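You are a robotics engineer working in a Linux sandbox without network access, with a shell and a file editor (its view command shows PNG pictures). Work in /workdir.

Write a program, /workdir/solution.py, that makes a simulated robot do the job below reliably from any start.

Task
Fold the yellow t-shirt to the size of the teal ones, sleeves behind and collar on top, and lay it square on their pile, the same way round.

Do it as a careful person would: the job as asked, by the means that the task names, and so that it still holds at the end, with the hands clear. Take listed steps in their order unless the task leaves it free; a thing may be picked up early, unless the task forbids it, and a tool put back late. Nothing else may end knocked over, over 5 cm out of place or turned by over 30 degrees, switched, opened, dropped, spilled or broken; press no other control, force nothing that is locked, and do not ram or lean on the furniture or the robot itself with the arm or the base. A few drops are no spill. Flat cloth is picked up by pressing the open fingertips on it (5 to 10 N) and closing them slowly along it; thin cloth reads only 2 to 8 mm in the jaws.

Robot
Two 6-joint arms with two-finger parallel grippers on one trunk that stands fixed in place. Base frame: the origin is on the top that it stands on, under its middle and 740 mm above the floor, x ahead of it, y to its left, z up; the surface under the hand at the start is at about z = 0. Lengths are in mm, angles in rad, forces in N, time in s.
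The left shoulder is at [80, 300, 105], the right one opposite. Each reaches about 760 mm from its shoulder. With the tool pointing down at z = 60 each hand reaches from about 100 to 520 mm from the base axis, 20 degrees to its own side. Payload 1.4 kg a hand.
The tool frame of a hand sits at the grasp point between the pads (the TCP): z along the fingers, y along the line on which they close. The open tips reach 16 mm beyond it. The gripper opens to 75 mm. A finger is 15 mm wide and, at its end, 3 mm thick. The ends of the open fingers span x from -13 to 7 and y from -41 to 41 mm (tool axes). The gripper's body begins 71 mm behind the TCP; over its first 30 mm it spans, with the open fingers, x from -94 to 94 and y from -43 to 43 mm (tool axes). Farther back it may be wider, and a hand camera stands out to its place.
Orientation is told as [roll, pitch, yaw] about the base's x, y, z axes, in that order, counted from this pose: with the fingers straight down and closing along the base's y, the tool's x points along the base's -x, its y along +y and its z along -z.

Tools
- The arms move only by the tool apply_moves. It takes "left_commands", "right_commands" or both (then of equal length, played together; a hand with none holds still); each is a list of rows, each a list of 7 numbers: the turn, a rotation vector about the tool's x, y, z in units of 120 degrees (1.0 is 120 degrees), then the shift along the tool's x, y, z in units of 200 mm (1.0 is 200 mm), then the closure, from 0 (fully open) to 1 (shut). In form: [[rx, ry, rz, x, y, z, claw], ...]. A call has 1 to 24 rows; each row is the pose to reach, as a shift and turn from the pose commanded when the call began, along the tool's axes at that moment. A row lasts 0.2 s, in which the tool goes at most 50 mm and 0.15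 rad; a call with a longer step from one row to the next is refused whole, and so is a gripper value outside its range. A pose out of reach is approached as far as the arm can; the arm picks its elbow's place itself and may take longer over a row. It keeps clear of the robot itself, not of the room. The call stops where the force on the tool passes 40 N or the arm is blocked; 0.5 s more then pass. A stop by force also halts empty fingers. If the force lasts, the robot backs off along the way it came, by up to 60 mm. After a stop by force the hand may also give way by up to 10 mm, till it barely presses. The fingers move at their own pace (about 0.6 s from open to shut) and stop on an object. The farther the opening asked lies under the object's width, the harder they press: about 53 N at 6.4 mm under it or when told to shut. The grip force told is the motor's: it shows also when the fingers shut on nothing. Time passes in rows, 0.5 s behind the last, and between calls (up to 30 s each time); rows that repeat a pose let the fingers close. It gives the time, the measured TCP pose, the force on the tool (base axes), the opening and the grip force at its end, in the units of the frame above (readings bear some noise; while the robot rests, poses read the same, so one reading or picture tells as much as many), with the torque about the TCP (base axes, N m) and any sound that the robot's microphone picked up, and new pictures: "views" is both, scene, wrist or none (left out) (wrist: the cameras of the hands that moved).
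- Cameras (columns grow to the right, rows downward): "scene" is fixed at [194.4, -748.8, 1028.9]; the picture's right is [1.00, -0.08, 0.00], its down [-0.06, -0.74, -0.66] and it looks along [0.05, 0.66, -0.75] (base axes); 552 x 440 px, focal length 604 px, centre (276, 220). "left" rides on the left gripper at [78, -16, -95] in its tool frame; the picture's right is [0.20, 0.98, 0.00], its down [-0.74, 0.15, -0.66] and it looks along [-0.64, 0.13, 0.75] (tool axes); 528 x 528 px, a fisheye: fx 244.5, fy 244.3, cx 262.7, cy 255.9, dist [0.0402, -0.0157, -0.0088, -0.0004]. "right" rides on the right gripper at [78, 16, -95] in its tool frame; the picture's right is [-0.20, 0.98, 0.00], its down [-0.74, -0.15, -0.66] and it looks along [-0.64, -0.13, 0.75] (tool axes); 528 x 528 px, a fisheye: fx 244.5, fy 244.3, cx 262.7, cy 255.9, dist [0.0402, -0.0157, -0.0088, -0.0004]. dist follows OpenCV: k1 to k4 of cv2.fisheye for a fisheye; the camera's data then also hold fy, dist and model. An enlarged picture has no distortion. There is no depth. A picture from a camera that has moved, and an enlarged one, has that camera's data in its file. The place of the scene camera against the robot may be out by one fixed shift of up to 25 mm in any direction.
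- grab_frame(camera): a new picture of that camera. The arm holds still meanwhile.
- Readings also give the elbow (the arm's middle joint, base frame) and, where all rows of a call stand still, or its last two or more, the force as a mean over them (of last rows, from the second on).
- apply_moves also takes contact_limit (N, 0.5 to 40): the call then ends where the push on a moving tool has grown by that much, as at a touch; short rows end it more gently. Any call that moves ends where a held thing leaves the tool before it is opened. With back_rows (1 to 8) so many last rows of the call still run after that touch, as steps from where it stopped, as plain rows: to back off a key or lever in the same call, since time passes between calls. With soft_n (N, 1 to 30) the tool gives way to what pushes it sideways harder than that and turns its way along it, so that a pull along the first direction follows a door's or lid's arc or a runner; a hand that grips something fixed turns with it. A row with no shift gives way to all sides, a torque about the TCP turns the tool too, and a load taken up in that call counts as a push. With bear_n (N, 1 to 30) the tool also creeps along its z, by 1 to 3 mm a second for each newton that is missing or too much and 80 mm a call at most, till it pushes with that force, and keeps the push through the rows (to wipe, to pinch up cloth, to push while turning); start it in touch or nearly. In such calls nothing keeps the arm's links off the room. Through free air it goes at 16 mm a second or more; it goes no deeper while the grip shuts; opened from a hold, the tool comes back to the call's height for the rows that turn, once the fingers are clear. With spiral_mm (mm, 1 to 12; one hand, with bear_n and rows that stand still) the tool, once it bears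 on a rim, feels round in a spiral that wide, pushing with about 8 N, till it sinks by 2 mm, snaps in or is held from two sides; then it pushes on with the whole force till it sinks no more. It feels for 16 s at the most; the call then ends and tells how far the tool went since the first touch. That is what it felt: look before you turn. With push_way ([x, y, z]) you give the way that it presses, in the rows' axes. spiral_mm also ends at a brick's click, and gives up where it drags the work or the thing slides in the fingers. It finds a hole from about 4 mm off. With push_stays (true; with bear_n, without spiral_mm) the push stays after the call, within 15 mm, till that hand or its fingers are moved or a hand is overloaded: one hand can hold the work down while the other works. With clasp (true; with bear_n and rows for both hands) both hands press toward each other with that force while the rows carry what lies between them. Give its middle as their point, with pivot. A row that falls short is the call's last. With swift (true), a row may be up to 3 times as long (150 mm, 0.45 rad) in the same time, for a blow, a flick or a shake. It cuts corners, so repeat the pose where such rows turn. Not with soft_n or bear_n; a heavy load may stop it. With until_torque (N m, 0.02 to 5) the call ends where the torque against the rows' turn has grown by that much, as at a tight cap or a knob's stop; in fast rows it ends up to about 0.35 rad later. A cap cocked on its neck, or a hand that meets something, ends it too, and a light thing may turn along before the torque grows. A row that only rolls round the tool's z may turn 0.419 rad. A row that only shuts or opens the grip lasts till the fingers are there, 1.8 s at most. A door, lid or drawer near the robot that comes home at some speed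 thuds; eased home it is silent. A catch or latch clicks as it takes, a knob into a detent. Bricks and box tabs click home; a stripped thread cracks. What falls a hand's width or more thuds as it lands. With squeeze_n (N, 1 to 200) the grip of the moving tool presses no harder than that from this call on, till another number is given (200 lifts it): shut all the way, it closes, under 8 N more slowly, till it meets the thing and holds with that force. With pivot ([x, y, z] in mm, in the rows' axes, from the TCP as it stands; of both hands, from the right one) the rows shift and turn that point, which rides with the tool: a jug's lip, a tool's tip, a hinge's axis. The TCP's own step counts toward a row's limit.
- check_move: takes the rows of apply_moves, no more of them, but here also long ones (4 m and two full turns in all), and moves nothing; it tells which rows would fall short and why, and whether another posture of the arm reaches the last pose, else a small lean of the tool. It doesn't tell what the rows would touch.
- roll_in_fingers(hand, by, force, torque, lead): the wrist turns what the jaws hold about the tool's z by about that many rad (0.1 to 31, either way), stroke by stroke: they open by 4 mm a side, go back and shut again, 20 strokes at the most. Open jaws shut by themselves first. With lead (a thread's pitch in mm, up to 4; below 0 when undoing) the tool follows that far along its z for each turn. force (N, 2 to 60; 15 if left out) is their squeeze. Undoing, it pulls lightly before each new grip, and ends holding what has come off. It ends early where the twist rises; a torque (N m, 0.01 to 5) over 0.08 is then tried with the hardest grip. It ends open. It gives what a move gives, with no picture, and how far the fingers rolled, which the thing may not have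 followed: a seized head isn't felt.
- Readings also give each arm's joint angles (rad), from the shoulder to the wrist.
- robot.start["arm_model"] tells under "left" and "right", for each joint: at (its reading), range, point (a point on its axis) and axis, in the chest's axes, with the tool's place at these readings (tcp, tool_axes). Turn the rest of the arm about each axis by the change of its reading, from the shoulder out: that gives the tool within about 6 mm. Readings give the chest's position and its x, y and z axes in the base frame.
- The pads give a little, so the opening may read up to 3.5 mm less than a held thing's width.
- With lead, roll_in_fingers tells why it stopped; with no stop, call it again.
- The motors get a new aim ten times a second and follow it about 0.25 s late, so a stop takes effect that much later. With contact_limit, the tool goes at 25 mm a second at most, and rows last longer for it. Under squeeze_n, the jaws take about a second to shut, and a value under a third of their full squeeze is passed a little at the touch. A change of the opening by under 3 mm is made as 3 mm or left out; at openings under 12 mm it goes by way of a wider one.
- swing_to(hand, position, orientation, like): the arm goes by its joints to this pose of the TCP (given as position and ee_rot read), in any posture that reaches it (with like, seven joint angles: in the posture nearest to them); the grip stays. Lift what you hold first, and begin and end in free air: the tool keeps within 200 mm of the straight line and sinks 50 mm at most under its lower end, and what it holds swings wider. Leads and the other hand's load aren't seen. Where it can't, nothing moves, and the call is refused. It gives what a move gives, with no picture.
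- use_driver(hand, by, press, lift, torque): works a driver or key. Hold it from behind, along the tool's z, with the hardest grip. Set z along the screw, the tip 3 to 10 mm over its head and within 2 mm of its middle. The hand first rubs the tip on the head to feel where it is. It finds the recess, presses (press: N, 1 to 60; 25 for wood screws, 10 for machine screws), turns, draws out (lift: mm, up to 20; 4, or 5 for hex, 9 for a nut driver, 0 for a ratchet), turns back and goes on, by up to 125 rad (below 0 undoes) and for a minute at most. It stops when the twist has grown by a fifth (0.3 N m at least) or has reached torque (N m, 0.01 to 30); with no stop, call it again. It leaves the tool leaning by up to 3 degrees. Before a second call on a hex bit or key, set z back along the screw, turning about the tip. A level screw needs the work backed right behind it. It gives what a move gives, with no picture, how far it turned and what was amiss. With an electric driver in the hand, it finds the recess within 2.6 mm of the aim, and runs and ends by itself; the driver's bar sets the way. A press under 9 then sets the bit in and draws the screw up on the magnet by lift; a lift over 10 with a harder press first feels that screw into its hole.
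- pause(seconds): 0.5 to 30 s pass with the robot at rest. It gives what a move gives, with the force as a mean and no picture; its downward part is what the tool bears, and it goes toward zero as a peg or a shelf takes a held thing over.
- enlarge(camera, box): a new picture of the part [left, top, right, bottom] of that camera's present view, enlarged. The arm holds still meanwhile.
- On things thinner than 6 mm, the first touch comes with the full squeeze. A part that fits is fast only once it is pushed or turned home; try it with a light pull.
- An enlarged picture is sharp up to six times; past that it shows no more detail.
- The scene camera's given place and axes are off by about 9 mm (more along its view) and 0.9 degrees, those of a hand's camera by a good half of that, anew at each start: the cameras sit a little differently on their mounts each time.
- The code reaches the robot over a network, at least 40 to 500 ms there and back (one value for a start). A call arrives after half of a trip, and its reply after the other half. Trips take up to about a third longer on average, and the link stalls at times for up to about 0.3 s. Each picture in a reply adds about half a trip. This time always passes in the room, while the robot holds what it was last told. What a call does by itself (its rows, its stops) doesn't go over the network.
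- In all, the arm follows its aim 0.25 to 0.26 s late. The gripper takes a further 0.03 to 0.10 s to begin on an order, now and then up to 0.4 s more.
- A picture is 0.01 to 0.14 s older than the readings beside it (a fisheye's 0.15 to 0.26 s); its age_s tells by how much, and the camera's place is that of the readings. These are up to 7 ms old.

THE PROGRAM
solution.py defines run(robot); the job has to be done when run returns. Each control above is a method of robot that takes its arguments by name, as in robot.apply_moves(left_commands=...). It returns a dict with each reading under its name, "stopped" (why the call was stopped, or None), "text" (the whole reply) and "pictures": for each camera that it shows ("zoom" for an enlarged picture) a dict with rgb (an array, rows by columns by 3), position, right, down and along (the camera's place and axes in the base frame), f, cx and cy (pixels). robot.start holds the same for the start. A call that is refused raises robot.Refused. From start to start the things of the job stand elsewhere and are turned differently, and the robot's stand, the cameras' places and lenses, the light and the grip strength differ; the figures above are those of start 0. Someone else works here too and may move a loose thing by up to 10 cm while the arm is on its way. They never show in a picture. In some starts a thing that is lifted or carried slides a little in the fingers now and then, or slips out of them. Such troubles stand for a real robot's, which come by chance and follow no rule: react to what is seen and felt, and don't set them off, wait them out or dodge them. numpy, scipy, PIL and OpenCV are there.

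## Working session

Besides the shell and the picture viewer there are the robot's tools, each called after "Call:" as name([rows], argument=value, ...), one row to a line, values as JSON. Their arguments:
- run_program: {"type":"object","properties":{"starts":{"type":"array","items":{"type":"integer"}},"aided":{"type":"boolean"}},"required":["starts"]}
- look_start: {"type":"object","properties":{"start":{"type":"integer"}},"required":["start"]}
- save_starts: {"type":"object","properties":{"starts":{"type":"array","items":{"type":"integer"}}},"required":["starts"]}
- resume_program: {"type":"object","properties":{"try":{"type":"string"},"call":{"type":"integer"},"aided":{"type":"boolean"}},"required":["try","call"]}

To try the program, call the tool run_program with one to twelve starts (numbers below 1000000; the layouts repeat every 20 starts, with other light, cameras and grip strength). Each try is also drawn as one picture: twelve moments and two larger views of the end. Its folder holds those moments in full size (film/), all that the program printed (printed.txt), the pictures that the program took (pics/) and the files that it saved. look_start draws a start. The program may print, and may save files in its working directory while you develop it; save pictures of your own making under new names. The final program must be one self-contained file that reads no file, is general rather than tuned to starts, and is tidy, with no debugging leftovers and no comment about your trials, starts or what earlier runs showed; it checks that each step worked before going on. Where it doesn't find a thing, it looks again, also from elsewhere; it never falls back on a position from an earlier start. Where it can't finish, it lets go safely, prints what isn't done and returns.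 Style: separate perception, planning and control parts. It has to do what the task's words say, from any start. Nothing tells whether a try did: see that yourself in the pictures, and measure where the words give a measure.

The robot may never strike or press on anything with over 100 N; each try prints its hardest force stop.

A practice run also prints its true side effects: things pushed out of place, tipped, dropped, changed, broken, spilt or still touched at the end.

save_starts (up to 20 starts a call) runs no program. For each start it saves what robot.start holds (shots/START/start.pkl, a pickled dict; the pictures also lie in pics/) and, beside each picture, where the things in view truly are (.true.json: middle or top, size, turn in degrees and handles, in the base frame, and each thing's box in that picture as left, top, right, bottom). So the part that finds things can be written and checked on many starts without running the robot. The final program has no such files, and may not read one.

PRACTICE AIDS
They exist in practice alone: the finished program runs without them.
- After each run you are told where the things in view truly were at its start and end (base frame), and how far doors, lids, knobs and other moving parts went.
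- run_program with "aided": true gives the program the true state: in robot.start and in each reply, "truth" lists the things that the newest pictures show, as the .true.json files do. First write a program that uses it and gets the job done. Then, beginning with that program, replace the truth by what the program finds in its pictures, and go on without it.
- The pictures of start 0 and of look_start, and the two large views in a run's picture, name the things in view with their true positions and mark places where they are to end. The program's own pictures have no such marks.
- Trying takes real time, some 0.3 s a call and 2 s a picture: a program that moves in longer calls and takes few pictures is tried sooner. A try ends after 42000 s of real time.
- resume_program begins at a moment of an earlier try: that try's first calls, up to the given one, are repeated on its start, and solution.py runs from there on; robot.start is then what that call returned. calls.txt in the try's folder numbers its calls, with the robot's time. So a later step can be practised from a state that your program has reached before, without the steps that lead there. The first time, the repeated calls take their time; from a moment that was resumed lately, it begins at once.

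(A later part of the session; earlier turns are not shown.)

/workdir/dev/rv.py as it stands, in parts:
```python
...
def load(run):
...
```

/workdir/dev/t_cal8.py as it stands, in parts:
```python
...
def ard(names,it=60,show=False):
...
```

```bash
cd /workdir; cat src/e_motion.py src/g_control.py src/h_skills.py
```

```text
# --------------------------------------------------------------------------------------
# Planning: arm paths
# --------------------------------------------------------------------------------------

ROLL_LIMIT = 1.93
HOVER = 45.0


def densify(waypoints, counts):
    return np.vstack([waypoints[:1]] + [np.linspace(a, b, n + 1)[1:]
                                        for a, b, n in zip(waypoints, waypoints[1:], counts)])


def sweep(arm, start, route):
    """Joint path along a dense route of (x, y, z, turn), with the tool leaning outward no more than reach demands.

    Also returns the worst strain on the way."""
    points = route[:, :3]
    radial = unit(points[:, :2] - arm.base)
    azimuth = np.arctan2(radial[:, 1], radial[:, 0])
    yaw, lean = yaw_and_lean(arm.forward(start)[1])
    roll = wrap(yaw - azimuth[0]) + azimuth[0] + route[:, 3] - azimuth
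    yaws = azimuth + np.clip(roll, min(roll[0], -ROLL_LIMIT), max(roll[0], ROLL_LIMIT))
    outward = lean @ radial[0]
    gone = np.r_[0, np.cumsum(np.linalg.norm(np.diff(points, axis=0), axis=1))]
    sideways = np.clip(1 - gone / 150, 0, 1)[:, None] * (lean - outward * radial[0])
    leans = outward + 0.04 * np.arange(-70, 71)
    leans = leans[(leans > min(outward, -0.5) - 0.01) & (leans < max(outward, 2.2) + 0.01)]
    attitudes = attitude(yaws[:, None], sideways[:, None] + leans[:, None] * radial[:, None])
    cost = 100 * arm.reach(points[:, None], attitudes)[1] + 0.05 * np.abs(leans)
    change = 12 * (leans[:, None] - leans) ** 2
    total, back = 1e6 * np.abs(leans - outward), []
    for row in cost[1:]:
        options = total + change
        back.append(options.argmin(1))
        total = options.min(1) + row
    chosen = [total.argmin()]
    for step in reversed(back):
        chosen.append(step[chosen[-1]])
    smooth = np.convolve(np.pad(leans[chosen[::-1]], 2, "edge"), np.ones(5) / 5, "valid")
    path, strain = arm.reach(points, attitude(yaws, sideways + smooth[:, None] * radial))
    return path, strain.max()


def pinch_pose(arm, point, closing, freedom=0.9, later=None):
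    """Tool axes that set both fingertips level on the point, closing as nearly as may be along the given heading.

    later is (place, turn): where the hand has to go with its grip. Returns the axes and what they cost."""
    swerve, flip, lean = np.meshgrid(np.linspace(-freedom, freedom, 19), [-1, 1], np.linspace(-0.7, 0.7, 29))
    yaw = closing + flip * math.pi / 2 + swerve
    attitudes = attitude(yaw, lean[..., None] * np.stack([np.cos(yaw), np.sin(yaw)], -1))
    strain = arm.reach(point, attitudes)[1] + arm.reach(point + HOVER * UP, attitudes)[1]
    roll = wrap(yaw - arm.azimuth(point))
    cost = 100 * strain + swerve ** 2 + 1.5 * lean ** 2 + 0.01 * roll ** 2
    if later is not None:
        place, turn = later
        cost += np.maximum(np.abs(roll + turn + arm.azimuth(point) - arm.azimuth(place)) - ROLL_LIMIT, 0) ** 2
    best = np.unravel_index(cost.argmin(), cost.shape)
    return attitudes[best], cost[best]


def free_pose(arm, point, yaw):
    """Joint angles for a point in free air, with the least lean that reaches it."""
    azimuth = arm.azimuth(point)
    leans = np.arange(0.0, 2.2, 0.04)
    yaw = azimuth + np.clip(wrap(yaw - azimuth), -ROLL_LIMIT, ROLL_LIMIT)
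    q, strain = arm.reach(point, attitude(yaw, leans[:, None] * direction(azimuth)))
    return q[np.argmin(100 * strain + leans)]


def outline(arm, q):
    """The arm as a row of balls: their centres and radii."""
    shoulder, elbow, knuckle, wrist, tcp, R = arm.chain(q)
    hand = [tcp + R @ offset for offset in ((-5, 0, 0), (-15, 0, -35), (-60, 0, -90), (-15, 0, -85), CAMERA_SPOT)]
    centres = np.vstack([np.linspace(shoulder, elbow, 5), np.linspace(elbow, knuckle, 5),
                         np.linspace(wrist, wrist + 60 * R[:, 2], 3), hand])
    return centres, np.array([42.0] * 13 + [22.0, 32.0, 35.0, 35.0, 20.0])


def clearance(kinematics, poses):
    """The gap between the two arms in these postures."""
    (a, ra), (b, rb) = (outline(kinematics[hand], poses[hand]) for hand in HANDS)
    return (np.linalg.norm(a[:, None] - b, axis=2) - ra[:, None] - rb).min()


def bar_routes(states):
    """Routes for two hands that hold a line between them.

    Each state is (middle x, y, z, heading from the right hand to the left, span, rise toward the left hand)."""
    states = np.array(states, float)
    spans = np.abs(np.diff(states, axis=0) * [1, 1, 1, 200, 0.5, 0.5]).max(1)
    states = densify(states, np.maximum(np.ceil(spans / 25), 1).astype(int))
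    flat = np.sqrt(states[:, 4] ** 2 - states[:, 5] ** 2)
    half = np.c_[flat * np.cos(states[:, 3]), flat * np.sin(states[:, 3]), states[:, 5]] / 2
    turn = states[:, 3] - states[0, 3]
    return {LEFT: np.c_[states[:, :3] + half, turn][1:], RIGHT: np.c_[states[:, :3] - half, turn][1:]}


def bar_state(tips):
    line = tips[LEFT] - tips[RIGHT]
    return [*(tips[LEFT] + tips[RIGHT]) / 2, heading(line), np.linalg.norm(line), line[2]]


# --------------------------------------------------------------------------------------
# Control
# --------------------------------------------------------------------------------------

class Arms:
    """Plays joint paths on the two arms. Paths are queued as rows and sent together."""

    ROW_STEP, ROW_TURN, ROWS_PER_CALL = 47.0, 0.142, 24

    def __init__(self, robot):
        self.robot, self.reply = robot, robot.start
        chest = np.array(robot.start["chest position"])
        self.kinematics = {hand: Kinematics(robot.start["arm_model"][hand], chest) for hand in HANDS}
        self.sent = {hand: self.readings(hand) for hand in HANDS}
        self.rows = {hand: [np.r_[self.sent[hand], FULL_OPENING]] for hand in HANDS}
        self.swift = False

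    def readings(self, hand):
        return np.array(self.reply[hand + "_joint angles"])[JOINTS]

    def tip(self, hand):
        """Where the fingertips are."""
        return self.kinematics[hand].tip(self.readings(hand) + self.kinematics[hand].offset)

    def width(self, hand):
        return self.reply[hand + "_gripper_width"]

    def aim(self, hand):
        """The joint angles at the end of what is queued."""
        return self.rows[hand][-1][:6] + self.kinematics[hand].offset

    def aimed_tips(self):
        return {hand: self.kinematics[hand].tip(self.aim(hand)) for hand in HANDS}

    def queue(self, paths, pace=1.0, openings=None, least=1):
        """Adds rows along dense joint paths of equal length; pace 1 is the fastest plain move."""
        paths = {hand: np.vstack([self.aim(hand), path]) - self.kinematics[hand].offset
                 for hand, path in paths.items()}
        effort = 1e-6
        for hand, path in paths.items():
            places, axes = map(np.array, zip(*map(self.kinematics[hand].forward, path)))
            turns = Rotation.from_matrix(axes[:-1].transpose(0, 2, 1) @ axes[1:]).magnitude()
            steps = np.linalg.norm(np.diff(places, axis=0), axis=1)
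            effort = np.maximum(effort, np.maximum(steps / (self.ROW_STEP * pace),
                                                   turns / (self.ROW_TURN * max(pace, 1))))
        effort = np.r_[0, np.cumsum(effort)]
        share = np.linspace(0, 1, max(math.ceil(effort[-1]), least) + 1)[1:]
        for hand in HANDS:
            last = self.rows[hand][-1]
            rows = np.tile(last, (len(share), 1))
            if hand in paths:
                rows[:, :6] = np.array([np.interp(share * effort[-1], effort, joint) for joint in paths[hand].T]).T
            if openings and hand in openings:
                rows[:, 6] += share * (openings[hand] - last[6])
            self.rows[hand] += list(rows)
        self.swift |= pace > 1

    def wait(self, rows):
        for hand in HANDS:
            self.rows[hand] += self.rows[hand][-1:] * rows

    def travel(self, goals, pace=2.4, openings=None, least=1):
        """Goes to postures along straight lines in joint space."""
        paths = {hand: np.linspace(self.aim(hand), goal, 25)[1:] for hand, goal in goals.items()}
        self.queue(paths, pace, openings, least)

    def carry(self, routes, pace=0.8, openings=None):
        """Leads the fingertips through waypoints (x, y, z, turn from the present yaw)."""
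        tips = self.aimed_tips()
        routes = {hand: np.vstack([np.r_[tips[hand], 0.0], route]) for hand, route in routes.items()}
        lengths = np.max([np.linalg.norm(np.diff(route, axis=0) * [1, 1, 1, 150], axis=1)
                          for route in routes.values()], 0)
        counts = np.maximum(np.ceil(lengths / 12), 1).astype(int)
        paths = {}
        for hand, route in routes.items():
            path, strain = sweep(self.kinematics[hand], self.aim(hand), densify(route, counts))
            if strain > 0.25:
                raise Trouble(f"the {hand} hand cannot reach along its way")
            paths[hand] = path[1:]
        self.queue(paths, pace, openings)

    def send(self, **options):
        """Plays what is queued and returns why that was cut short, or None."""
        queued, self.rows = self.rows, {hand: rows[-1:] for hand, rows in self.rows.items()}
        swift, self.swift = self.swift, False
        count = len(queued[LEFT]) - 1
        parts = np.array_split(np.arange(1, count + 1), math.ceil(count / self.ROWS_PER_CALL))
        for part in parts:
            commands = {hand + "_commands": [self._command(hand, queued[hand][k]) for k in part] for hand in HANDS}
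            self.reply = self.robot.apply_moves(swift=swift, **commands, **(options if part is parts[-1] else {}))
            self.sent = {hand: queued[hand][part[-1]][:6] for hand in HANDS}
            if self.reply["stopped"]:
                for hand in HANDS:
                    self.sent[hand] = self.readings(hand)
                    opening = self.width(hand) if self.width(hand) > 15 else 0.0
                    self.rows[hand] = [np.r_[self.sent[hand], opening]]
                return self.reply["stopped"]
        return None

    def _command(self, hand, row):
        (place, axes), (goal, goal_axes) = map(self.kinematics[hand].forward, (self.sent[hand], row[:6]))
        turn = Rotation.from_matrix(axes.T @ goal_axes).as_rotvec() / math.radians(120)
        return [*turn.tolist(), *(axes.T @ (goal - place) / 200).tolist(), float(np.clip(1 - row[6] / FULL_OPENING, 0, 1))]

    def swing(self, hand, q):
        """Goes to a posture by an absolute command, which also brings the kept aim back in step with the robot's."""
        arm = self.kinematics[hand]
        place, axes = arm.forward(q - arm.offset)
        self.reply = self.robot.swing_to(hand=hand, position=place.tolist(), orientation=to_rpy(axes).tolist())
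        self.sent[hand] = q - arm.offset
        self.rows[hand] = [np.r_[self.sent[hand], self.rows[hand][-1][6]]]


PARK = np.array([-0.6, -0.3, 1.3, 1.4, 1.57, 0.0])
OWN_SIDE_VIEWS = np.array([[-0.08, -0.08, 0.71, 1.44, 1.12, 1.94], [-0.2, -0.25, 1.95, 1.32, 1.11, 0.83]])
CROSS_VIEWS = np.array([[0.87, 0.21, 0.65, 1.2, 1.46, 1.93], [0.98, 0.17, 1.37, 1.31, 1.28, 1.48],
                        [1.0, 0.19, 1.5, 0.54, 1.16, -0.72], [1.17, -0.26, 2.11, 1.24, 2.22, -1.47]])
OVERVIEW = {LEFT: np.array([-0.25, -0.08, 0.71, 1.44, 1.12, 1.94]), RIGHT: CROSS_VIEWS[0]}
SHUT = {hand: 0.0 for hand in HANDS}


class Skills:
    """Looking, pinching and letting go."""

    def __init__(self, robot):
        self.arms = Arms(robot)
        self.kinematics = self.arms.kinematics
        self.calibration = Calibration(self.kinematics)

    def raw_view(self, hand):
        return View(self.arms.reply, hand, self.kinematics[hand])

    def calibrate(self):
        arms, calibration = self.arms, self.calibration
        for hand in HANDS:
            calibration.add_fingertips(self.raw_view(hand))
        for hand in HANDS:
            arms.swing(hand, free_pose(self.kinematics[hand], arms.tip(hand) + 90 * UP, 0.0))
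        postures = [{hand: view for hand in HANDS} for view in OWN_SIDE_VIEWS]
        for hand, other in (HANDS, HANDS[::-1]):
            postures += [{hand: view, other: PARK} for view in CROSS_VIEWS[::-1]]
        for posture in postures:
            moving = {hand: q for hand, q in posture.items() if np.abs(q - arms.aim(hand)).max() > 0.01}
            arms.travel(moving, openings=SHUT)
            arms.wait(3)
            arms.send(views="wrist")
            for hand in moving:
                if posture[hand] is not PARK:
                    calibration.add(self.raw_view(hand))
        return calibration.finish()

    def views(self):
        return [self.calibration.view(self.arms.reply, hand) for hand in HANDS]

    def overview(self, views="wrist"):
        self.arms.travel({hand: q + self.kinematics[hand].offset for hand, q in OVERVIEW.items()}, openings=SHUT)
        self.arms.wait(3)
        self.arms.send(views=views)
        return self.views()

    def hover(self, grips, opening, views="wrist"):
        """grips: hand -> (point, tool axes)."""
        arms = self.arms
        above = {hand: self.kinematics[hand].reach(point + HOVER * UP, axes)[0] for hand, (point, axes) in grips.items()}
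        high = {hand: free_pose(self.kinematics[hand], point + 170 * UP, yaw_and_lean(axes)[0])
                for hand, (point, axes) in grips.items()}
        arms.travel(high, openings={hand: opening for hand in grips})
        arms.travel(above, pace=1.2)
        arms.wait(2)
        return arms.send(views=views)

    def pinch(self, grips, force=8.0, rows=4, **options):
        arms = self.arms
        touch, press = {}, {}
        for hand, (point, axes) in grips.items():
            arm = self.kinematics[hand]
            touch[hand] = arm.reach(point, axes)[0]
            press[hand] = touch[hand] + arm.give(touch[hand], -force * UP)
        arms.travel(touch, pace=0.5)
        arms.travel(press, pace=0.4)
        arms.wait(2)
        eased = {hand: touch[hand] + 0.8 * (press[hand] - touch[hand]) for hand in grips}
        arms.travel(eased, openings={hand: 0.0 for hand in grips}, least=rows, pace=1)
        arms.wait(2)
        stopped = arms.send(**options)
        arms.travel(touch, pace=1)
        return stopped

    def release(self, hands, opening=30.0, away=None):
        arms = self.arms
        arms.wait(1)
        arms.travel({hand: arms.aim(hand) for hand in hands}, pace=1, openings={hand: opening for hand in hands})
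        arms.wait(1)
        tips = arms.aimed_tips()
        away = away or {hand: np.zeros(2) for hand in hands}
        arms.carry({hand: [np.r_[tips[hand] + at_height(away[hand], 25), 0]] for hand in hands}, pace=0.4)
        arms.carry({hand: [np.r_[tips[hand] + at_height(away[hand], 130), 0]] for hand in hands}, pace=1)
```

```bash
cd /workdir/dev; cat e3.py logbot.py fake.py f3.py rv.py t_ov.py build.py
```

```text
VARIANTS = {  # span, pinch opening, outward shift, second step, rise
    0: (440, 50, 0, "side", 75), 2: (470, 36, 0, "side", 0), 5: (420, 36, 8, "side", 150), 8: (470, 50, 0, "side", 75),
    9: (500, 36, 0, "side", 120), 10: (450, 36, 0, "fling", 0),
    1: (440, 50, 0, "side", 75), 3: (470, 36, 0, "side", 0), 4: (420, 36, 8, "side", 150), 13: (500, 36, 0, "side", 120),
    15: (470, 36, 8, "side", 75), 17: (450, 50, 0, "fling", 0)}


def experiment(bot, n):
    span, opening, shift, second, rise = VARIANTS[n]
    S = Skills(bot); A = S.arms; K = S.kinematics
    def state(label):
        aims = A.aimed_tips()
        bot.note("   #", label, *[f"{h[0]} tip {A.tip(h).round(1)} err {(A.tip(h) - aims[h]).round(1)} w {A.width(h)}" for h in HANDS])
        bot.note("   q", *[f"{A.sent[h].round(4).tolist()} {A.readings(h).tolist()}" for h in HANDS])
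    def shirt():
        th = bot.truth["yellow t-shirt"]
        return np.array(th["own_corners"], float), np.array(th["neck"], float)
    def grab(label, points, closing, later=None):
        grips = {h: (at_height(points[h], 2.0), pinch_pose(K[h], at_height(points[h], 2.0), closing[h], later=later and later[h])[0]) for h in HANDS}
        bot.note("   #", label, *[f"{h[0]} {grips[h][0].round()} want {closing[h]:.2f} yaw/lean {yaw_and_lean(grips[h][1])}" for h in HANDS])
        S.hover(grips, opening); state("hover")
        S.pinch(grips); state("pinched")
    def up(z):
        tips = A.aimed_tips(); A.carry({h: [np.r_[tips[h][:2], z, 0]] for h in HANDS}, pace=0.5)
    bot.note("   # misfit", S.calibrate(), S.calibration.table_edge, *[np.degrees(K[h].offset) for h in HANDS])
    pickle.dump((S.calibration.errors, S.calibration.table_edge), open("calibration.pkl", "wb"))
    v = S.overview("both")
    c, neck = shirt()
    if n in (0, 1):
        for half in (60, 30):
            u = v[0].project(np.array([*c[2:, :2].mean(0), 20.0]))
            bot.enlarge(camera="left", box=[int(u[0] - half), int(u[1] - half), int(u[0] + half), int(u[1] + half)])
    ri = 2 if c[2, 1] < c[3, 1] else 3; li = 5 - ri
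    out = unit(c[li, :2] - c[ri, :2])
    grab("cuffs", {LEFT: c[li, :2] + shift * out, RIGHT: c[ri, :2] - shift * out}, {h: heading(out) + math.pi / 2 for h in HANDS},
         {LEFT: (np.array([200, 420.0]), 0.7), RIGHT: (np.array([130, -10.0]), 0.7)})
    up(30)
    b = bar_state(A.aimed_tips())
    A.carry(bar_routes([b, [b[0] + 40, b[1], 200, b[3] + 0.2, 280, 0], [420, 170, 360, 1.5, 380, 0], [470, 170, 360, 1.5, span, 0]]), pace=1)
    A.wait(2); A.send(views="both"); state("hanging by cuffs")
    b = bar_state(A.aimed_tips())
    A.carry(bar_routes([b, [530, 170, 330, 1.5, span, 0], [530, 170, 210, 1.5, span, 0]]), pace=1)
    b = bar_state(A.aimed_tips())
    A.carry(bar_routes([b, [400, 180, 100, 1.48, span, 0], [240, 200, 35, 1.43, span, 0], [170, 205, 12, 1.41, span - 15, 0]]), pace=0.7)
    A.wait(1); A.send(views="both"); state("laid")
    S.release(HANDS); S.overview("both")
    c, neck = shirt()
    hi = 1 if ri == 2 else 0
    face_up = ri == 3
    if second == "side":
        along = unit(c[hi, :2] - c[ri, :2]); outward = -across(along)
        grab("side", {LEFT: c[hi, :2] + shift * outward, RIGHT: c[ri, :2] + shift * outward}, {h: heading(outward) for h in HANDS},
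             {LEFT: (np.array([300, 400.0]), 1.57), RIGHT: (np.array([300, 60.0]), 1.57)})
        length = np.linalg.norm(c[hi, :2] - c[ri, :2]) + 10
        up(30)
        b = bar_state(A.aimed_tips()); z = 410; Q = math.pi / 2
        A.carry(bar_routes([b, [b[0] + 20, 90, 200, b[3] + 0.35, length, -rise / 2], [380, 170, z - 30, 1.0, length, -rise], [380, 230, z, Q, length, -rise]]), pace=1)
        A.wait(2); A.send(views="both"); state("hanging by side")
        b = bar_state(A.aimed_tips())
        if face_up:
            A.carry(bar_routes([b, [500, 220, z - 20, Q, length, -rise], [520, 220, 270, Q, length, -rise]]), pace=1)
            b = bar_state(A.aimed_tips())
            A.carry(bar_routes([b, [400, 230, 150, Q - 0.08, length, -rise / 2], [240, 240, 50, Q - 0.2, length, -rise / 4], [150, 240, 12, Q - 0.25, length - 10, 0]]), pace=0.7)
        else:
            A.carry(bar_routes([b, [210, 240, z - 15, Q - 0.2, length, -rise]]), pace=0.8)
            A.wait(2)
            b = bar_state(A.aimed_tips())
            A.carry(bar_routes([b, [250, 240, 300, Q - 0.1, length, -rise], [400, 235, 130, Q + 0.1, length, -rise / 2], [490, 230, 20, Q + 0.2, length - 10, 0]]), pace=0.7)
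    else:
        li, ri = (0, 1) if c[0, 1] > c[1, 1] else (1, 0)
        outward = -across(unit(c[li, :2] - c[ri, :2]))
        grab("hem", {LEFT: c[li, :2], RIGHT: c[ri, :2]}, {h: heading(outward) for h in HANDS},
             {LEFT: (np.array([450, -40.0]), -1.4), RIGHT: (np.array([170, -40.0]), -1.4)})
        length = np.linalg.norm(c[li, :2] - c[ri, :2]) + 10
        up(30)
        b = bar_state(A.aimed_tips())
        A.carry(bar_routes([b, [380, 150, 250, b[3], length, 0], [380, 130, 490, b[3] - 0.2, length, 0]]), pace=1)
        A.wait(2); A.send(views="both"); state("hanging by hem")
        b = bar_state(A.aimed_tips())
        A.carry(bar_routes([b, [350, 20, 490, 0.25, length, 0], [350, -50, 490, 0.15, length, 0]]), pace=1)
        A.wait(2); A.send(views="both"); state("turned")
        b = bar_state(A.aimed_tips())
        A.carry(bar_routes([b, [340, 170, 450, 0.15, length, 0], [340, 190, 260, 0.15, length, 0]]), pace=2.8)
        b = bar_state(A.aimed_tips())
        A.carry(bar_routes([b, [335, 100, 120, 0.12, length, 0]]), pace=1.5)
        b = bar_state(A.aimed_tips())
        A.carry(bar_routes([b, [330, -40, 12, 0.08, length - 10, 0]]), pace=0.7)
    A.wait(1); A.send(views="both"); state("laid")
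    S.release(HANDS); S.overview("both")
    bot.pause(seconds=2.0)
    bot.pause(seconds=1.0)

import os, re, time, pickle, traceback
np.set_printoptions(precision=2, suppress=True, linewidth=200)


class Logged:
    """Development wrapper: logs every call and keeps the replies."""
    def __init__(self, robot):
        self.robot, self.start, self.Refused = robot, robot.start, robot.Refused
        self.file = open("log.txt", "w"); self.n = 0; self.t0 = time.time(); self.truth = None
        self.keep(robot.start)
    def note(self, *a):
        print(*a, file=self.file, flush=True)
    def keep(self, r):
        if r.get("truth"):
            t = r["truth"]; t = t["things"] if isinstance(t, dict) else t
            self.truth = {**(self.truth or {})}
            for th in t:
                key = th["name"] if "teal" not in th["name"] else "teal%d" % (th["centre"][2] > 30)
                self.truth[key] = th
                if key.startswith("yellow"): self.note("      shirt", {k: v for k, v in th.items() if k not in ("name", "box", "corners")})
        if r.get("pictures"):
            pickle.dump(dict(r), open("r%03d.pkl" % self.n, "wb"))
    def __getattr__(self, name):
        def call(**k):
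            t = time.time(); r = getattr(self.robot, name)(**k); self.n += 1
            rows = len(k.get("left_commands") or k.get("right_commands") or [])
            s = f"{self.n} {name} rows {rows} t={r.get('time')} real {time.time()-t:.0f}/{time.time()-self.t0:.0f} "
            if "left_position" in r:
                for h in HANDS: s += f"| {h[0]} {r[h+'_position']} F{r[h+'_contact_force']} w{r[h+'_gripper_width']} g{r[h+'_grip_force']} "
            extra = [l for l in r["text"].split("\n") if not l.startswith(("left_", "right_", "chest", "time", "left joints", "right joints", "truth"))]
            self.note(s, "STOP " + r["stopped"] if r.get("stopped") else "", " | ".join(extra)[:300])
            self.keep(r)
            return r
        return call


def start_number():
    return int(re.search(r"start(\d+)", os.getcwd()).group(1))


def run(robot):
    bot = Logged(robot)
    try:
        experiment(bot, start_number())
    except Exception:
        bot.note(traceback.format_exc()); print(traceback.format_exc()[-400:])
    print("sim", bot.n, "calls, real", round(time.time() - bot.t0))

# dry run: checks row limits, reach and the paths' clearance without the simulator
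import sys,pickle,os,math,json,numpy as np
sys.path.insert(0,'/workdir'); import solution as S
from scipy.spatial.transform import Rotation as Rot
class Fake:
    class Refused(Exception): pass
    def __init__(s,n,script):
        s.start=pickle.load(open(f'/workdir/shots/{n}/start.pkl','rb'))
        s.start['truth']=json.load(open(f'/workdir/shots/8/pics/000_scene.true.json'))['things']
        s.r=dict(s.start); s.t=0; s.script=script; s.n=n
        s.P={h:(np.array(s.r[h+'_position']),S.from_rpy(s.r[h+'_ee_rot'])) for h in S.HANDS}
        s.K={h:S.Kinematics(s.start['arm_model'][h],np.array([0,0,105.])) for h in s.P}; s.claw={h:0 for h in s.P}
    def rep(s):
        for h,(p,R) in s.P.items():
            s.r[h+'_position']=p.round(1).tolist(); s.r[h+'_ee_rot']=S.to_rpy(R).round(3).tolist()
            s.r[h+'_joint angles']=np.insert(s.K[h].inverse(p,R),2,0).tolist(); s.r[h+'_gripper_width']=max(3,75*(1-s.claw[h]))
        s.r['time']=round(s.t,1); s.r['text']=s.text; s.r['stopped']=None; s.r['truth']=None; s.r['pictures']={}; s.text=''
        return dict(s.r)
    text=''
    def swing_to(s,hand,position,orientation,**k):
        s.P[hand]=(np.array(position),S.from_rpy(orientation)); s.t+=1; return s.rep()
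    def apply_moves(s,left_commands=None,right_commands=None,swift=False,**k):
        C={'left':left_commands,'right':right_commands}; n=len(left_commands or right_commands); P0=dict(s.P); assert n<=24
        dm=1e9; zm=1e9; st=0; zb=1e9; pole=1e9; json.dumps(C)
        for i in range(n):
            for h,c in C.items():
                if not c: continue
                r=np.array(c[i]); p=P0[h][0]+P0[h][1]@r[3:6]*200; R=P0[h][1]@Rot.from_rotvec(r[:3]*2*math.pi/3).as_matrix()
                f=3 if swift else 1
                assert np.linalg.norm(p-s.P[h][0])<=50*f and Rot.from_matrix(R.T@s.P[h][1]).magnitude()<=.15*f,(h,i)
                s.P[h]=(p,R); s.claw[h]=r[6]; tip=p+R@S.FINGER_TIP; zm=min(zm,tip[2])
                q,e=s.K[h].reach(tip,R); st=max(st,e)
                c_,r_=S.outline(s.K[h],q); zb=min(zb,(c_[:,2]-r_)[[*range(5,13),15,16,17]].min())
                pole=min(pole,(np.linalg.norm(c_[:,None]-np.array([[0,0,40],[-10,0,100],[-40,0,200],[-70,0,300.]]),axis=2)-r_[:,None]-[45,20,20,20]).min())
            dm=min(dm,S.clearance(s.K,{h:s.K[h].inverse(*s.P[h]) for h in C}))
        s.text=f'@@ gap {dm:.0f} pole {pole:.0f} tipz {zm:.0f} bodyz {zb:.0f} strain {st:.2f}'
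        s.t+=0.2*n+0.8; return s.rep()
    def __getattr__(s,n): return lambda **k: s.rep()
if __name__=='__main__':
    n=int(sys.argv[1]); os.makedirs(f'/tmp/fake_start{n}',exist_ok=True); os.chdir(f'/tmp/fake_start{n}')
    exec(open('/workdir/dev/'+sys.argv[2]).read())
    F=Fake(n,None); S.run(F)
    import re
    for l in open('log.txt'):
        print(re.sub(r'real \S+ |F\[.*?\] w\S+ g\S+|apply_moves','',l.rstrip())[:230])
S.Calibration.add=S.Calibration.add_fingertips=lambda *a:None
S.Calibration.finish=lambda s:0
S.Skills.raw_view=lambda *a:None
class V: project=lambda s,p:np.array([200,200.])
S.Skills.views=lambda s:[V()]
B=n in(1,3,4,13,15,17)
seq=[[[275,286,1],[283,214,1],[181,158,1],[356,262,1]],[[470,300,1],[425,15,1],[135,-12,1],[205,422,1]],[[0,0,0]]*4]
if B: seq=[[[275,286,1],[283,214,1],[359,262,1],[184,158,1]],[[425,15,1],[470,300,1],[205,422,1],[135,-12,1]],[[0,0,0]]*4]
ov=S.Skills.overview
def overview(s,*a):
    r=ov(s,*a); s.arms.robot.truth['yellow t-shirt']={'own_corners':seq.pop(0),'neck':[0,0,0]}; return r
S.Skills.overview=overview
"""helpers to load a run's views"""
import pickle,glob,sys,os
exec(''.join(open('/workdir/src/'+f).read() for f in('a_geom.py','b_calib.py','e_motion.py')))
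from PIL import Image, ImageDraw
np.set_printoptions(precision=2,suppress=True,linewidth=220)
def load(run):
    d='/workdir/runs/'+run
    R={int(f[-7:-4]):pickle.load(open(f,'rb')) for f in sorted(glob.glob(d+'/r???.pkl'))}
    st=R[0]; K={h:Kinematics(st['arm_model'][h],np.array(st['chest position'])) for h in HANDS}
    C=Calibration(K)
    if os.path.exists(d+'/calibration.pkl'):
        C.errors,C.table_edge=pickle.load(open(d+'/calibration.pkl','rb'))
        for h in HANDS: K[h].offset=C.errors[h][:6]
    return R,K,C
def ortho(v,x0=20,x1=560,y0=-130,y1=500,res=1.5,z=0):
    X,Y=np.meshgrid(np.arange(x1,x0,-res),np.arange(y1,y0,-res),indexing='ij')
    uv=v.project(np.dstack([X,Y,0*X+z])).astype(np.float32)
    return cv2.remap(v.rgb,uv[...,0],uv[...,1],cv2.INTER_CUBIC)
def overviews(R):
    return [k for k,r in R.items() if 'left_joint angles' in r and 'left' in r['pictures'] and 'right' in r['pictures'] and r['right_position'][2]>440 and r['left_position'][2]>490 and abs(r['left_joint angles'][0]+.25)<.1 and r['right_joint angles'][0]>.7]
def sheet(ims,cols,out='/tmp/v.png',labels=None):
    h=max(i.shape[0] for i in ims); w=max(i.shape[1] for i in ims)
    M=np.zeros((h*((len(ims)+cols-1)//cols),w*cols,3),np.uint8)
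    for k,i in enumerate(ims):
        i=np.ascontiguousarray(i)
        if labels: cv2.putText(i,str(labels[k]),(4,14),cv2.FONT_HERSHEY_SIMPLEX,0.45,(255,0,255),1)
        M[k//cols*h:k//cols*h+i.shape[0],k%cols*w:k%cols*w+i.shape[1]]=i
    Image.fromarray(M).save(out)
from rv import *
run=sys.argv[1]; which=int(sys.argv[2]); ims=[]; L=[]
for n in sys.argv[3:]:
    R,K,C=load(f'{run}_start{n}'); o=overviews(R)
    k=o[min(which,len(o)-1)]; ims.append(ortho(C.view(R[k],RIGHT),res=1.6)); L.append(f'{n}:{k}')
sheet(ims,4,labels=L)
"""python3 build.py out files... : concatenates source parts"""
import sys,os
out=sys.argv[1]; os.chdir('/workdir')
open(out,'w').write(''.join(open(f if os.path.exists(f) else 'src/'+f).read() for f in sys.argv[2:]))
```

```bash
cd /workdir/dev; cat t_cal4.py t_cal5.py t_cal7.py t_cal8.py; ls -la /tmp/*.pkl
```

```text
from t_cal3 import *
def freefit(C,v,pts):
    p0=v.position.copy(); best=None
    for trial in range(2):
        v.position=p0.copy(); a0=C._search(v,0.07) if trial==0 else A0
        if trial==0: A0=v.axes.copy()
        x=np.zeros(6)
        def setp(x): v.position=p0+x[:3]*8; v.axes=turned(x[3:]*0.03)@a0
        for span in (16,12,8,5,4,3):
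            setp(x); f=C._measure(v,v.axes,span)
            def res(x):
                setp(x); g=C._gaps(v,pts,f); s=max(span/4,1)
                return np.r_[x*0.5,g/(1+(g/s)**2)**0.25]
            x=least_squares(res,x,max_nfev=8).x
        setp(x); g=C._gaps(v,pts,f); sc=np.exp(-g**2).sum()
        if best is None or sc>best[0]: best=(sc,f,v.position.copy(),v.axes.copy(),g)
    v.position,v.axes=best[2:4]; return best[1],best[4]
D={}
for n in (0,2,5,8,9,10,1,3,4,13,15,17):
    R,K,_=load(f'006_start{n}')
    for h in HANDS: K[h].offset=np.zeros(6)
    C=Calibration(K)
    for h in HANDS: C.add_fingertips(View(R[0],h,K[h]))
    for i,h in ((3,LEFT),(3,RIGHT),(8,LEFT),(12,RIGHT)): C.add(View(R[i],h,K[h]))
    C.finish(); pts=C._marks(C.table_edge)[0]; out=[]; s=''
    for i,h in ORDER+((13,LEFT),(13,RIGHT)):
        v=View(R[i],h,K[h]); v.correct(C.errors[h]); f,g=freefit(C,v,pts); out.append((i,h,f)); s+=f'{len(g)}:{np.percentile(np.abs(g),80):.1f} '
    print(n,C.table_edge[0].round(),s); D[n]=(out,C.errors,C.table_edge)
pickle.dump(D,open('/tmp/assoc.pkl','wb'))
from rv import *
D=pickle.load(open('/tmp/assoc.pkl','rb'))
def torque(K,q):
    def U(q):
        s,e,k,w,t,R=K.chain(q)
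        return 9.81e-3*(1.0*(s[2]+e[2])/2+0.9*(e[2]+k[2])/2+0.5*w[2]+0.7*(w+R@[10,0,80])[2])
    return -np.array([U(q+1e-4*e)-U(q) for e in np.eye(6)])/1e-4
def fit(n,feat,verbose=False,edge0=None):
    R,K,C=load(f'006_start{n}'); out,err,edge=D[n]
    V=[]; prev={h:np.array(R[0][h+'_joint angles'])[JOINTS] for h in HANDS}; dirs={}
    for i,h,f in out:
        v=View(R[i],h,K[h]); v.tau=torque(K[h],v.q); k=max(k for k in R if k<i and np.abs(np.array(R[k][h+'_joint angles'])[JOINTS]-v.q).max()>0.05) if i<13 or h==LEFT else 11
        v.dir=np.sign(v.q-np.array(R[k][h+'_joint angles'])[JOINTS]); v.k=len(V); v.F=feat(v); V.append((v,f))
    T=Calibration(K)
    for h in HANDS: T.add_fingertips(View(R[0],h,K[h]))
    m=V[0][0].F.shape[1]
    def res(x):
        E={LEFT:x[:12]*C.SPREAD,RIGHT:x[12:24]*C.SPREAD}; X={LEFT:x[26:26+m],RIGHT:x[26+m:]}
        pts=C._marks(np.array([edge[0]+x[24]*30,x[25]*0.002]))[0]; g=[]
        for v,f in V:
            e=E[v.hand].copy(); e[:6]+=v.F@X[v.hand]; v.correct(e); g.append(C._gaps(v,pts,f))
        for v,k,p in T.tips: v.correct(E[v.hand]); g.append(v.project(T._tip_corners(v)[k])-p)
        res.g=g; g=np.concatenate(g); return np.r_[x,2*g/(1+(g/1)**2)**0.25]
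    x=np.zeros(26+2*m); x[:12]=err[LEFT]/C.SPREAD; x[12:24]=err[RIGHT]/C.SPREAD
    x=least_squares(res,x,max_nfev=12).x; res(x)
    return x,np.sqrt(np.mean(np.minimum(np.concatenate(res.g)**2,9))),edge[0]+x[24]*30,V,m
F={'none':lambda v:np.zeros((6,0)),
 'flex':lambda v:np.diag(v.tau*[0,.005,.005,.02,.02,.02]),
 'backlash_g':lambda v:np.diag(np.tanh(v.tau/0.1)*0.01),
 'backlash_dir':lambda v:np.diag(v.dir*0.01),
 'scale':lambda v:np.diag((v.q-[0.5,0,1.3,1.2,1.57,0])*0.01),
 'sincos':lambda v:np.hstack([np.diag(np.sin(v.q)*0.01),np.diag(np.cos(v.q)*0.01)])}
if __name__=='__main__':
  for n in (0,10,9,1,13):
    s=''
    for name,f in F.items():
        x,r,e,V,m=fit(n,f); s+=f'{name} {r:.2f} ({e:.0f})  '
    print(n,s)
from t_cal5 import *
from scipy.optimize import minimize
def frames(K,q):
    s,e,k,w,t,R=K.chain(q); turn=about(2,-K.side*q[0]); fr=turn@about(1,q[1]+q[2]+q[3]-math.pi)
    return [(at_height(K.base,50),np.eye(3)),(s,turn),(e,turn@about(1,q[1])),(k,turn@about(1,q[1]+q[2])),(w,fr),(w,fr@about(0,K.side*(q[4]-math.pi/2)))]
data=[]
for n in D:
    x,r,e,V,m=fit(n,F['none']); C=Calibration(V[0][0].kinematics and {h:[v for v,f in V if v.hand==h][0].kinematics for h in HANDS})
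    E={LEFT:x[:12]*C.SPREAD,RIGHT:x[12:24]*C.SPREAD}; rows=[]
    for v,f in V:
        K=v.kinematics; v.correct(E[v.hand]); p0,a0=v.position.copy(),v.axes.copy(); f0,c0=v.focal.copy(),v.centre.copy()
        def g(y):
            v.position=p0+y[:3]; v.axes=turned(y[3:6])@a0; v.focal=f0*(1+y[8]); v.centre=c0+y[9:11]
            return C._gaps(v,C._marks(np.array([505+y[6],y[7]]))[0],f)
        st=np.array([.1,.1,.1,1e-4,1e-4,1e-4,.1,1e-4,1e-4,.1,.1]); g0=g(np.zeros(11)); J=np.array([(g(s*e)-g0)/s for s,e in zip(st,np.eye(11))]).T; g(np.zeros(11))
        w=np.ones(len(g0))
        for _ in range(5):
            y=np.linalg.lstsq(J[:,:6]*w[:,None],-g0*w,rcond=None)[0]; w=1/(1+((g0+J[:,:6]@y)/0.3)**2)**.5
        def pose(d):
            v.correct(E[v.hand]+d); return np.r_[v.position-p0,Rotation.from_matrix(v.axes@a0.T).as_rotvec()]
        P=np.array([pose(1e-4*e)/1e-4 for e in np.eye(12)]).T
        DH=[]
        for o,Rm in frames(K,v.q):
            for a in Rm.T: DH.append(np.r_[a,0,0,0])
            for a in Rm.T: DH.append(np.r_[np.cross(a,p0-o),a])
        Jw=J*w[:,None]
        rows.append(dict(h=v.hand,y=-(g0*w)+Jw[:,:6]@P@E[v.hand],Jq=Jw[:,:6]@P[:,:6],Jm=Jw[:,:6]@P[:,6:],Je=Jw[:,6:8],Ji=Jw[:,8:],Jd=Jw[:,:6]@np.array(DH).T,tau=v.tau,dir=v.dir,q=v.q,k=v.k))
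    data.append(rows)
pickle.dump(data,open('/tmp/lin.pkl','wb'))
import pickle,numpy as np
np.set_printoptions(precision=2,suppress=True,linewidth=220)
data=pickle.load(open('/tmp/lin.pkl','rb'))
FE={'off':(lambda r:r['Jq'],[.02]*6),'mount':(lambda r:r['Jm'],[4]*3+[.008]*3),
 'flex':(lambda r:r['Jq']*r['tau'],[0.001,.003,.003,.01,.02,.02]),'bg':(lambda r:r['Jq']*np.tanh(r['tau']/.05),[.005]*6),'dir':(lambda r:r['Jq']*r['dir'],[.005]*6),
 'lin':(lambda r:r['Jq']*(r['q']-[.5,0,1.3,1.2,1.57,0]),[.005]*6),'intr':(lambda r:r['Ji'],[.005,1,1]),'dh':(lambda r:r['Jd'],([1]*3+[.003]*3)*6),
 'noise':(None,[.002]*6)}
def ard(names,it=60,show=False):
    sd=np.concatenate([FE[n][1] for n in names if n!='noise']).astype(float); m=len(sd); sd0=sd.copy(); mu=np.zeros(m); s2=.15**2; sn=np.array(FE['noise'][1])*('noise' in names)+1e-7
    S=[]
    for rows in data:
        nv=len(rows); A=[];y=[]
        for i,r in enumerate(rows):
            a=np.zeros((len(r['y']),2*m+2+6*nv)); o=0 if r['h']=='left' else m
            a[:,o:o+m]=np.hstack([FE[n][0](r) for n in names if n!='noise']); a[:,2*m:2*m+2]=r['Je']; a[:,2*m+2+6*i:2*m+8+6*i]=r['Jq']; A.append(a); y.append(r['y'])
        A=np.vstack(A); y=np.concatenate(y); S.append((A.T@A,A.T@y,y@y,len(y),nv))
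    for _ in range(it):
        M=[];Vv=[];rs=0;N=0;ll=0;Nn=[];ed=[]
        for H,b,yy,n,nv in S:
            s=np.r_[sd,sd,5,.001,np.tile(sn,nv)]; m0=np.r_[mu,mu,0,0,np.zeros(6*nv)]
            Hs=H*s*s[:,None]/s2+np.eye(len(s)); Ci=np.linalg.inv(Hs); z=Ci@(s*(b-H@m0)/s2); x=m0+s*z; cv=np.diag(Ci)*s*s
            r2=yy-2*b@x+x@H@x; rs+=r2+s2*(len(s)-np.trace(Ci)); N+=n; ll+=-.5*(r2/s2+z@z+np.linalg.slogdet(Hs)[1]+n*np.log(s2))
            M+=[x[:m],x[m:2*m]]; Vv+=[cv[:m],cv[m:2*m]]; Nn.append((x[2*m+2:]**2+cv[2*m+2:]).reshape(-1,6)); ed.append(x[2*m]+505)
        M=np.array(M); mu=M.mean(0); sd=np.sqrt(M.var(0)+np.mean(Vv,0))+1e-9; s2=rs/N
        if 'noise' in names: sn=np.sqrt(np.vstack(Nn).mean(0))
    print(names,f'rms {s2**.5:.3f} ll {ll:.0f}','noise deg',np.degrees(sn))
    if show:
        o=0
        for n in names:
            if n=='noise': continue
            k=len(FE[n][1]); u=np.array([1 if v>=1 else 57.3 for v in FE[n][1]]); print('  ',n,'mean',mu[o:o+k]*u,'sd',sd[o:o+k]*u); o+=k
        print('   edge',np.round(ed,1))
if __name__=='__main__':
  for extra in ([],['flex'],['bg'],['dir'],['lin'],['intr'],['dh'],['flex','bg'],['flex','bg','dir'],['flex','bg','dir','dh','intr']):
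    ard(['off','mount']+extra,20); ard(['off','mount','noise']+extra,30)
  ard(['off','mount','noise','flex','bg','dir','lin','intr'],150,True)
-rw-r--r-- 1 agent agent  310093 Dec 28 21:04 /tmp/assoc.pkl
-rw-r--r-- 1 agent agent 3184691 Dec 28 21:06 /tmp/lin.pkl
```

```bash
cd /workdir/dev; cat t_cal3.py; python3 -c "
from t_cal8 import *
ard(['off','mount','noise','flex','bg','dir','intr','dh'],120,True)
"; python3 - <<'E'
import pickle,numpy as np
np.set_printoptions(precision=2,suppress=True,linewidth=200)
for n in (0,2,5):
    s=pickle.load(open(f'/workdir/shots/{n}/start.pkl','rb'))
    m=s['arm_model']['left']; print(s['chest position'], np.array(m['point'])[:2], m['tcp'])
E
```

```text
from rv import *
import time
ORDER=((3,LEFT),(3,RIGHT),(4,LEFT),(4,RIGHT),(5,LEFT),(6,LEFT),(7,LEFT),(8,LEFT),(9,RIGHT),(10,RIGHT),(11,RIGHT),(12,RIGHT))
def calib(run):
    R,K,_=load(run)
    for h in HANDS: K[h].offset=np.zeros(6)
    C=Calibration(K)
    for h in HANDS: C.add_fingertips(View(R[0],h,K[h]))
    for i,h in ((3,LEFT),(3,RIGHT),(8,LEFT),(12,RIGHT)): C.add(View(R[i],h,K[h]))
    e1=C.table_edge.copy()
    for i,h in ORDER[2:]:
        if i in(8,12): continue
        v=View(R[i],h,K[h]); v.correct(C.errors[h]); C.edges.append((v,None))
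    for span in (14,10,7,5):
        C.edges=[(v,C._measure(v,v.axes,span)) for v,_ in C.edges]; C._solve(4)
    m=C.finish(); return R,K,C,m,e1
if __name__=='__main__':
  for n in (0,2,5,8,9,10,1,3,4,13,15,17):
    R,K,C,m,e1=calib(f'006_start{n}'); pts=C._marks(C.table_edge)[0]
    print(n,np.array(list(m.values())),e1[0].round(),C.table_edge,len(C.tips),[len(f[0]) for v,f in C.edges],np.array([np.percentile(np.abs(C._gaps(v,pts,f)),75) for v,f in C.edges]).round(1))
    k=[k for k in R if k>13 and 'left_position' in R[k]]
    import re
    log=open(f'../runs/006_start{n}/log.txt').read().split('\n'); i=[j for j,l in enumerate(log) if '# pinched' in l][0]
    q=eval('['+log[i+1].strip()[2:].replace('] [','],[')+']')
    print('    tips',[K[h].tip(np.array(q[j])+K[h].offset).round(1) for h,j in((LEFT,1),(RIGHT,3))], np.degrees(K[LEFT].offset).round(1),np.degrees(K[RIGHT].offset).round(1))
['off', 'mount', 'noise', 'flex', 'bg', 'dir', 'intr', 'dh'] rms 0.106 ll 10071 noise deg [0.01 0.03 0.02 0.07 0.08 0.05]
   off mean [-0.06  1.    0.14 -0.78 -0.15  0.19] sd [0.16 0.22 0.1  2.33 1.04 1.16]
   mount mean [-0.97  2.6   0.89  0.   -0.3   0.33] sd [5.62 2.61 5.   0.35 0.15 0.4 ]
   flex mean [ 0.   -0.15  0.07  0.27  0.74  1.32] sd [0.06 0.03 0.01 0.02 0.03 0.26]
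   bg mean [ 0.    0.21 -0.11  0.37  0.08 -0.03] sd [0.29 0.19 0.09 0.09 0.01 0.01]
   dir mean [-0.09 -0.03 -0.34 -0.13 -0.   -0.02] sd [0.01 0.01 0.1  0.01 0.01 0.01]
   intr mean [0.05 0.15 0.64] sd [0.01 0.03 0.05]
   dh mean [ 3.71 -1.43  1.   -0.16 -0.93 -0.19 -6.65  0.16  1.    0.07  0.35 -0.2   0.68  0.16 -1.3   0.14  0.05  0.27 -1.68  0.16  3.51 -0.02  0.28 -0.15 -0.77  0.16 -0.24  0.26  0.    0.09 -0.77 -0.71  0.27  0.26 -0.01  0.33] sd [9.47 1.44 1.06 0.18 0.43 0.12 0.63 0.33 1.06 0.01 0.17 0.3  0.21 0.33 0.25 0.01 0.09 0.03 0.89 0.33 0.6  0.02 0.18 0.01 0.15 0.33 0.36 0.19 0.12 0.02 0.15 0.18 0.78 0.19 0.04 1.13]
   edge [509.8 509.9 510.2 510.5 510.  509.1 510.7 510.1 510.1 509.8 509.8 509.9]
[0.1, -0.1, 105.0] [[ 60.  300.  -40.9]
 [ 80.  299.8   0. ]] [399.0, 296.0, 4.8]
[0.2, 0.1, 104.9] [[ 60.  300.  -40.9]
 [ 80.  299.8   0. ]] [399.1, 296.6, 16.0]
[-0.1, -0.2, 104.8] [[ 60.  300.  -40.9]
 [ 80.  299.8   0. ]] [397.7, 296.1, 7.1]
```

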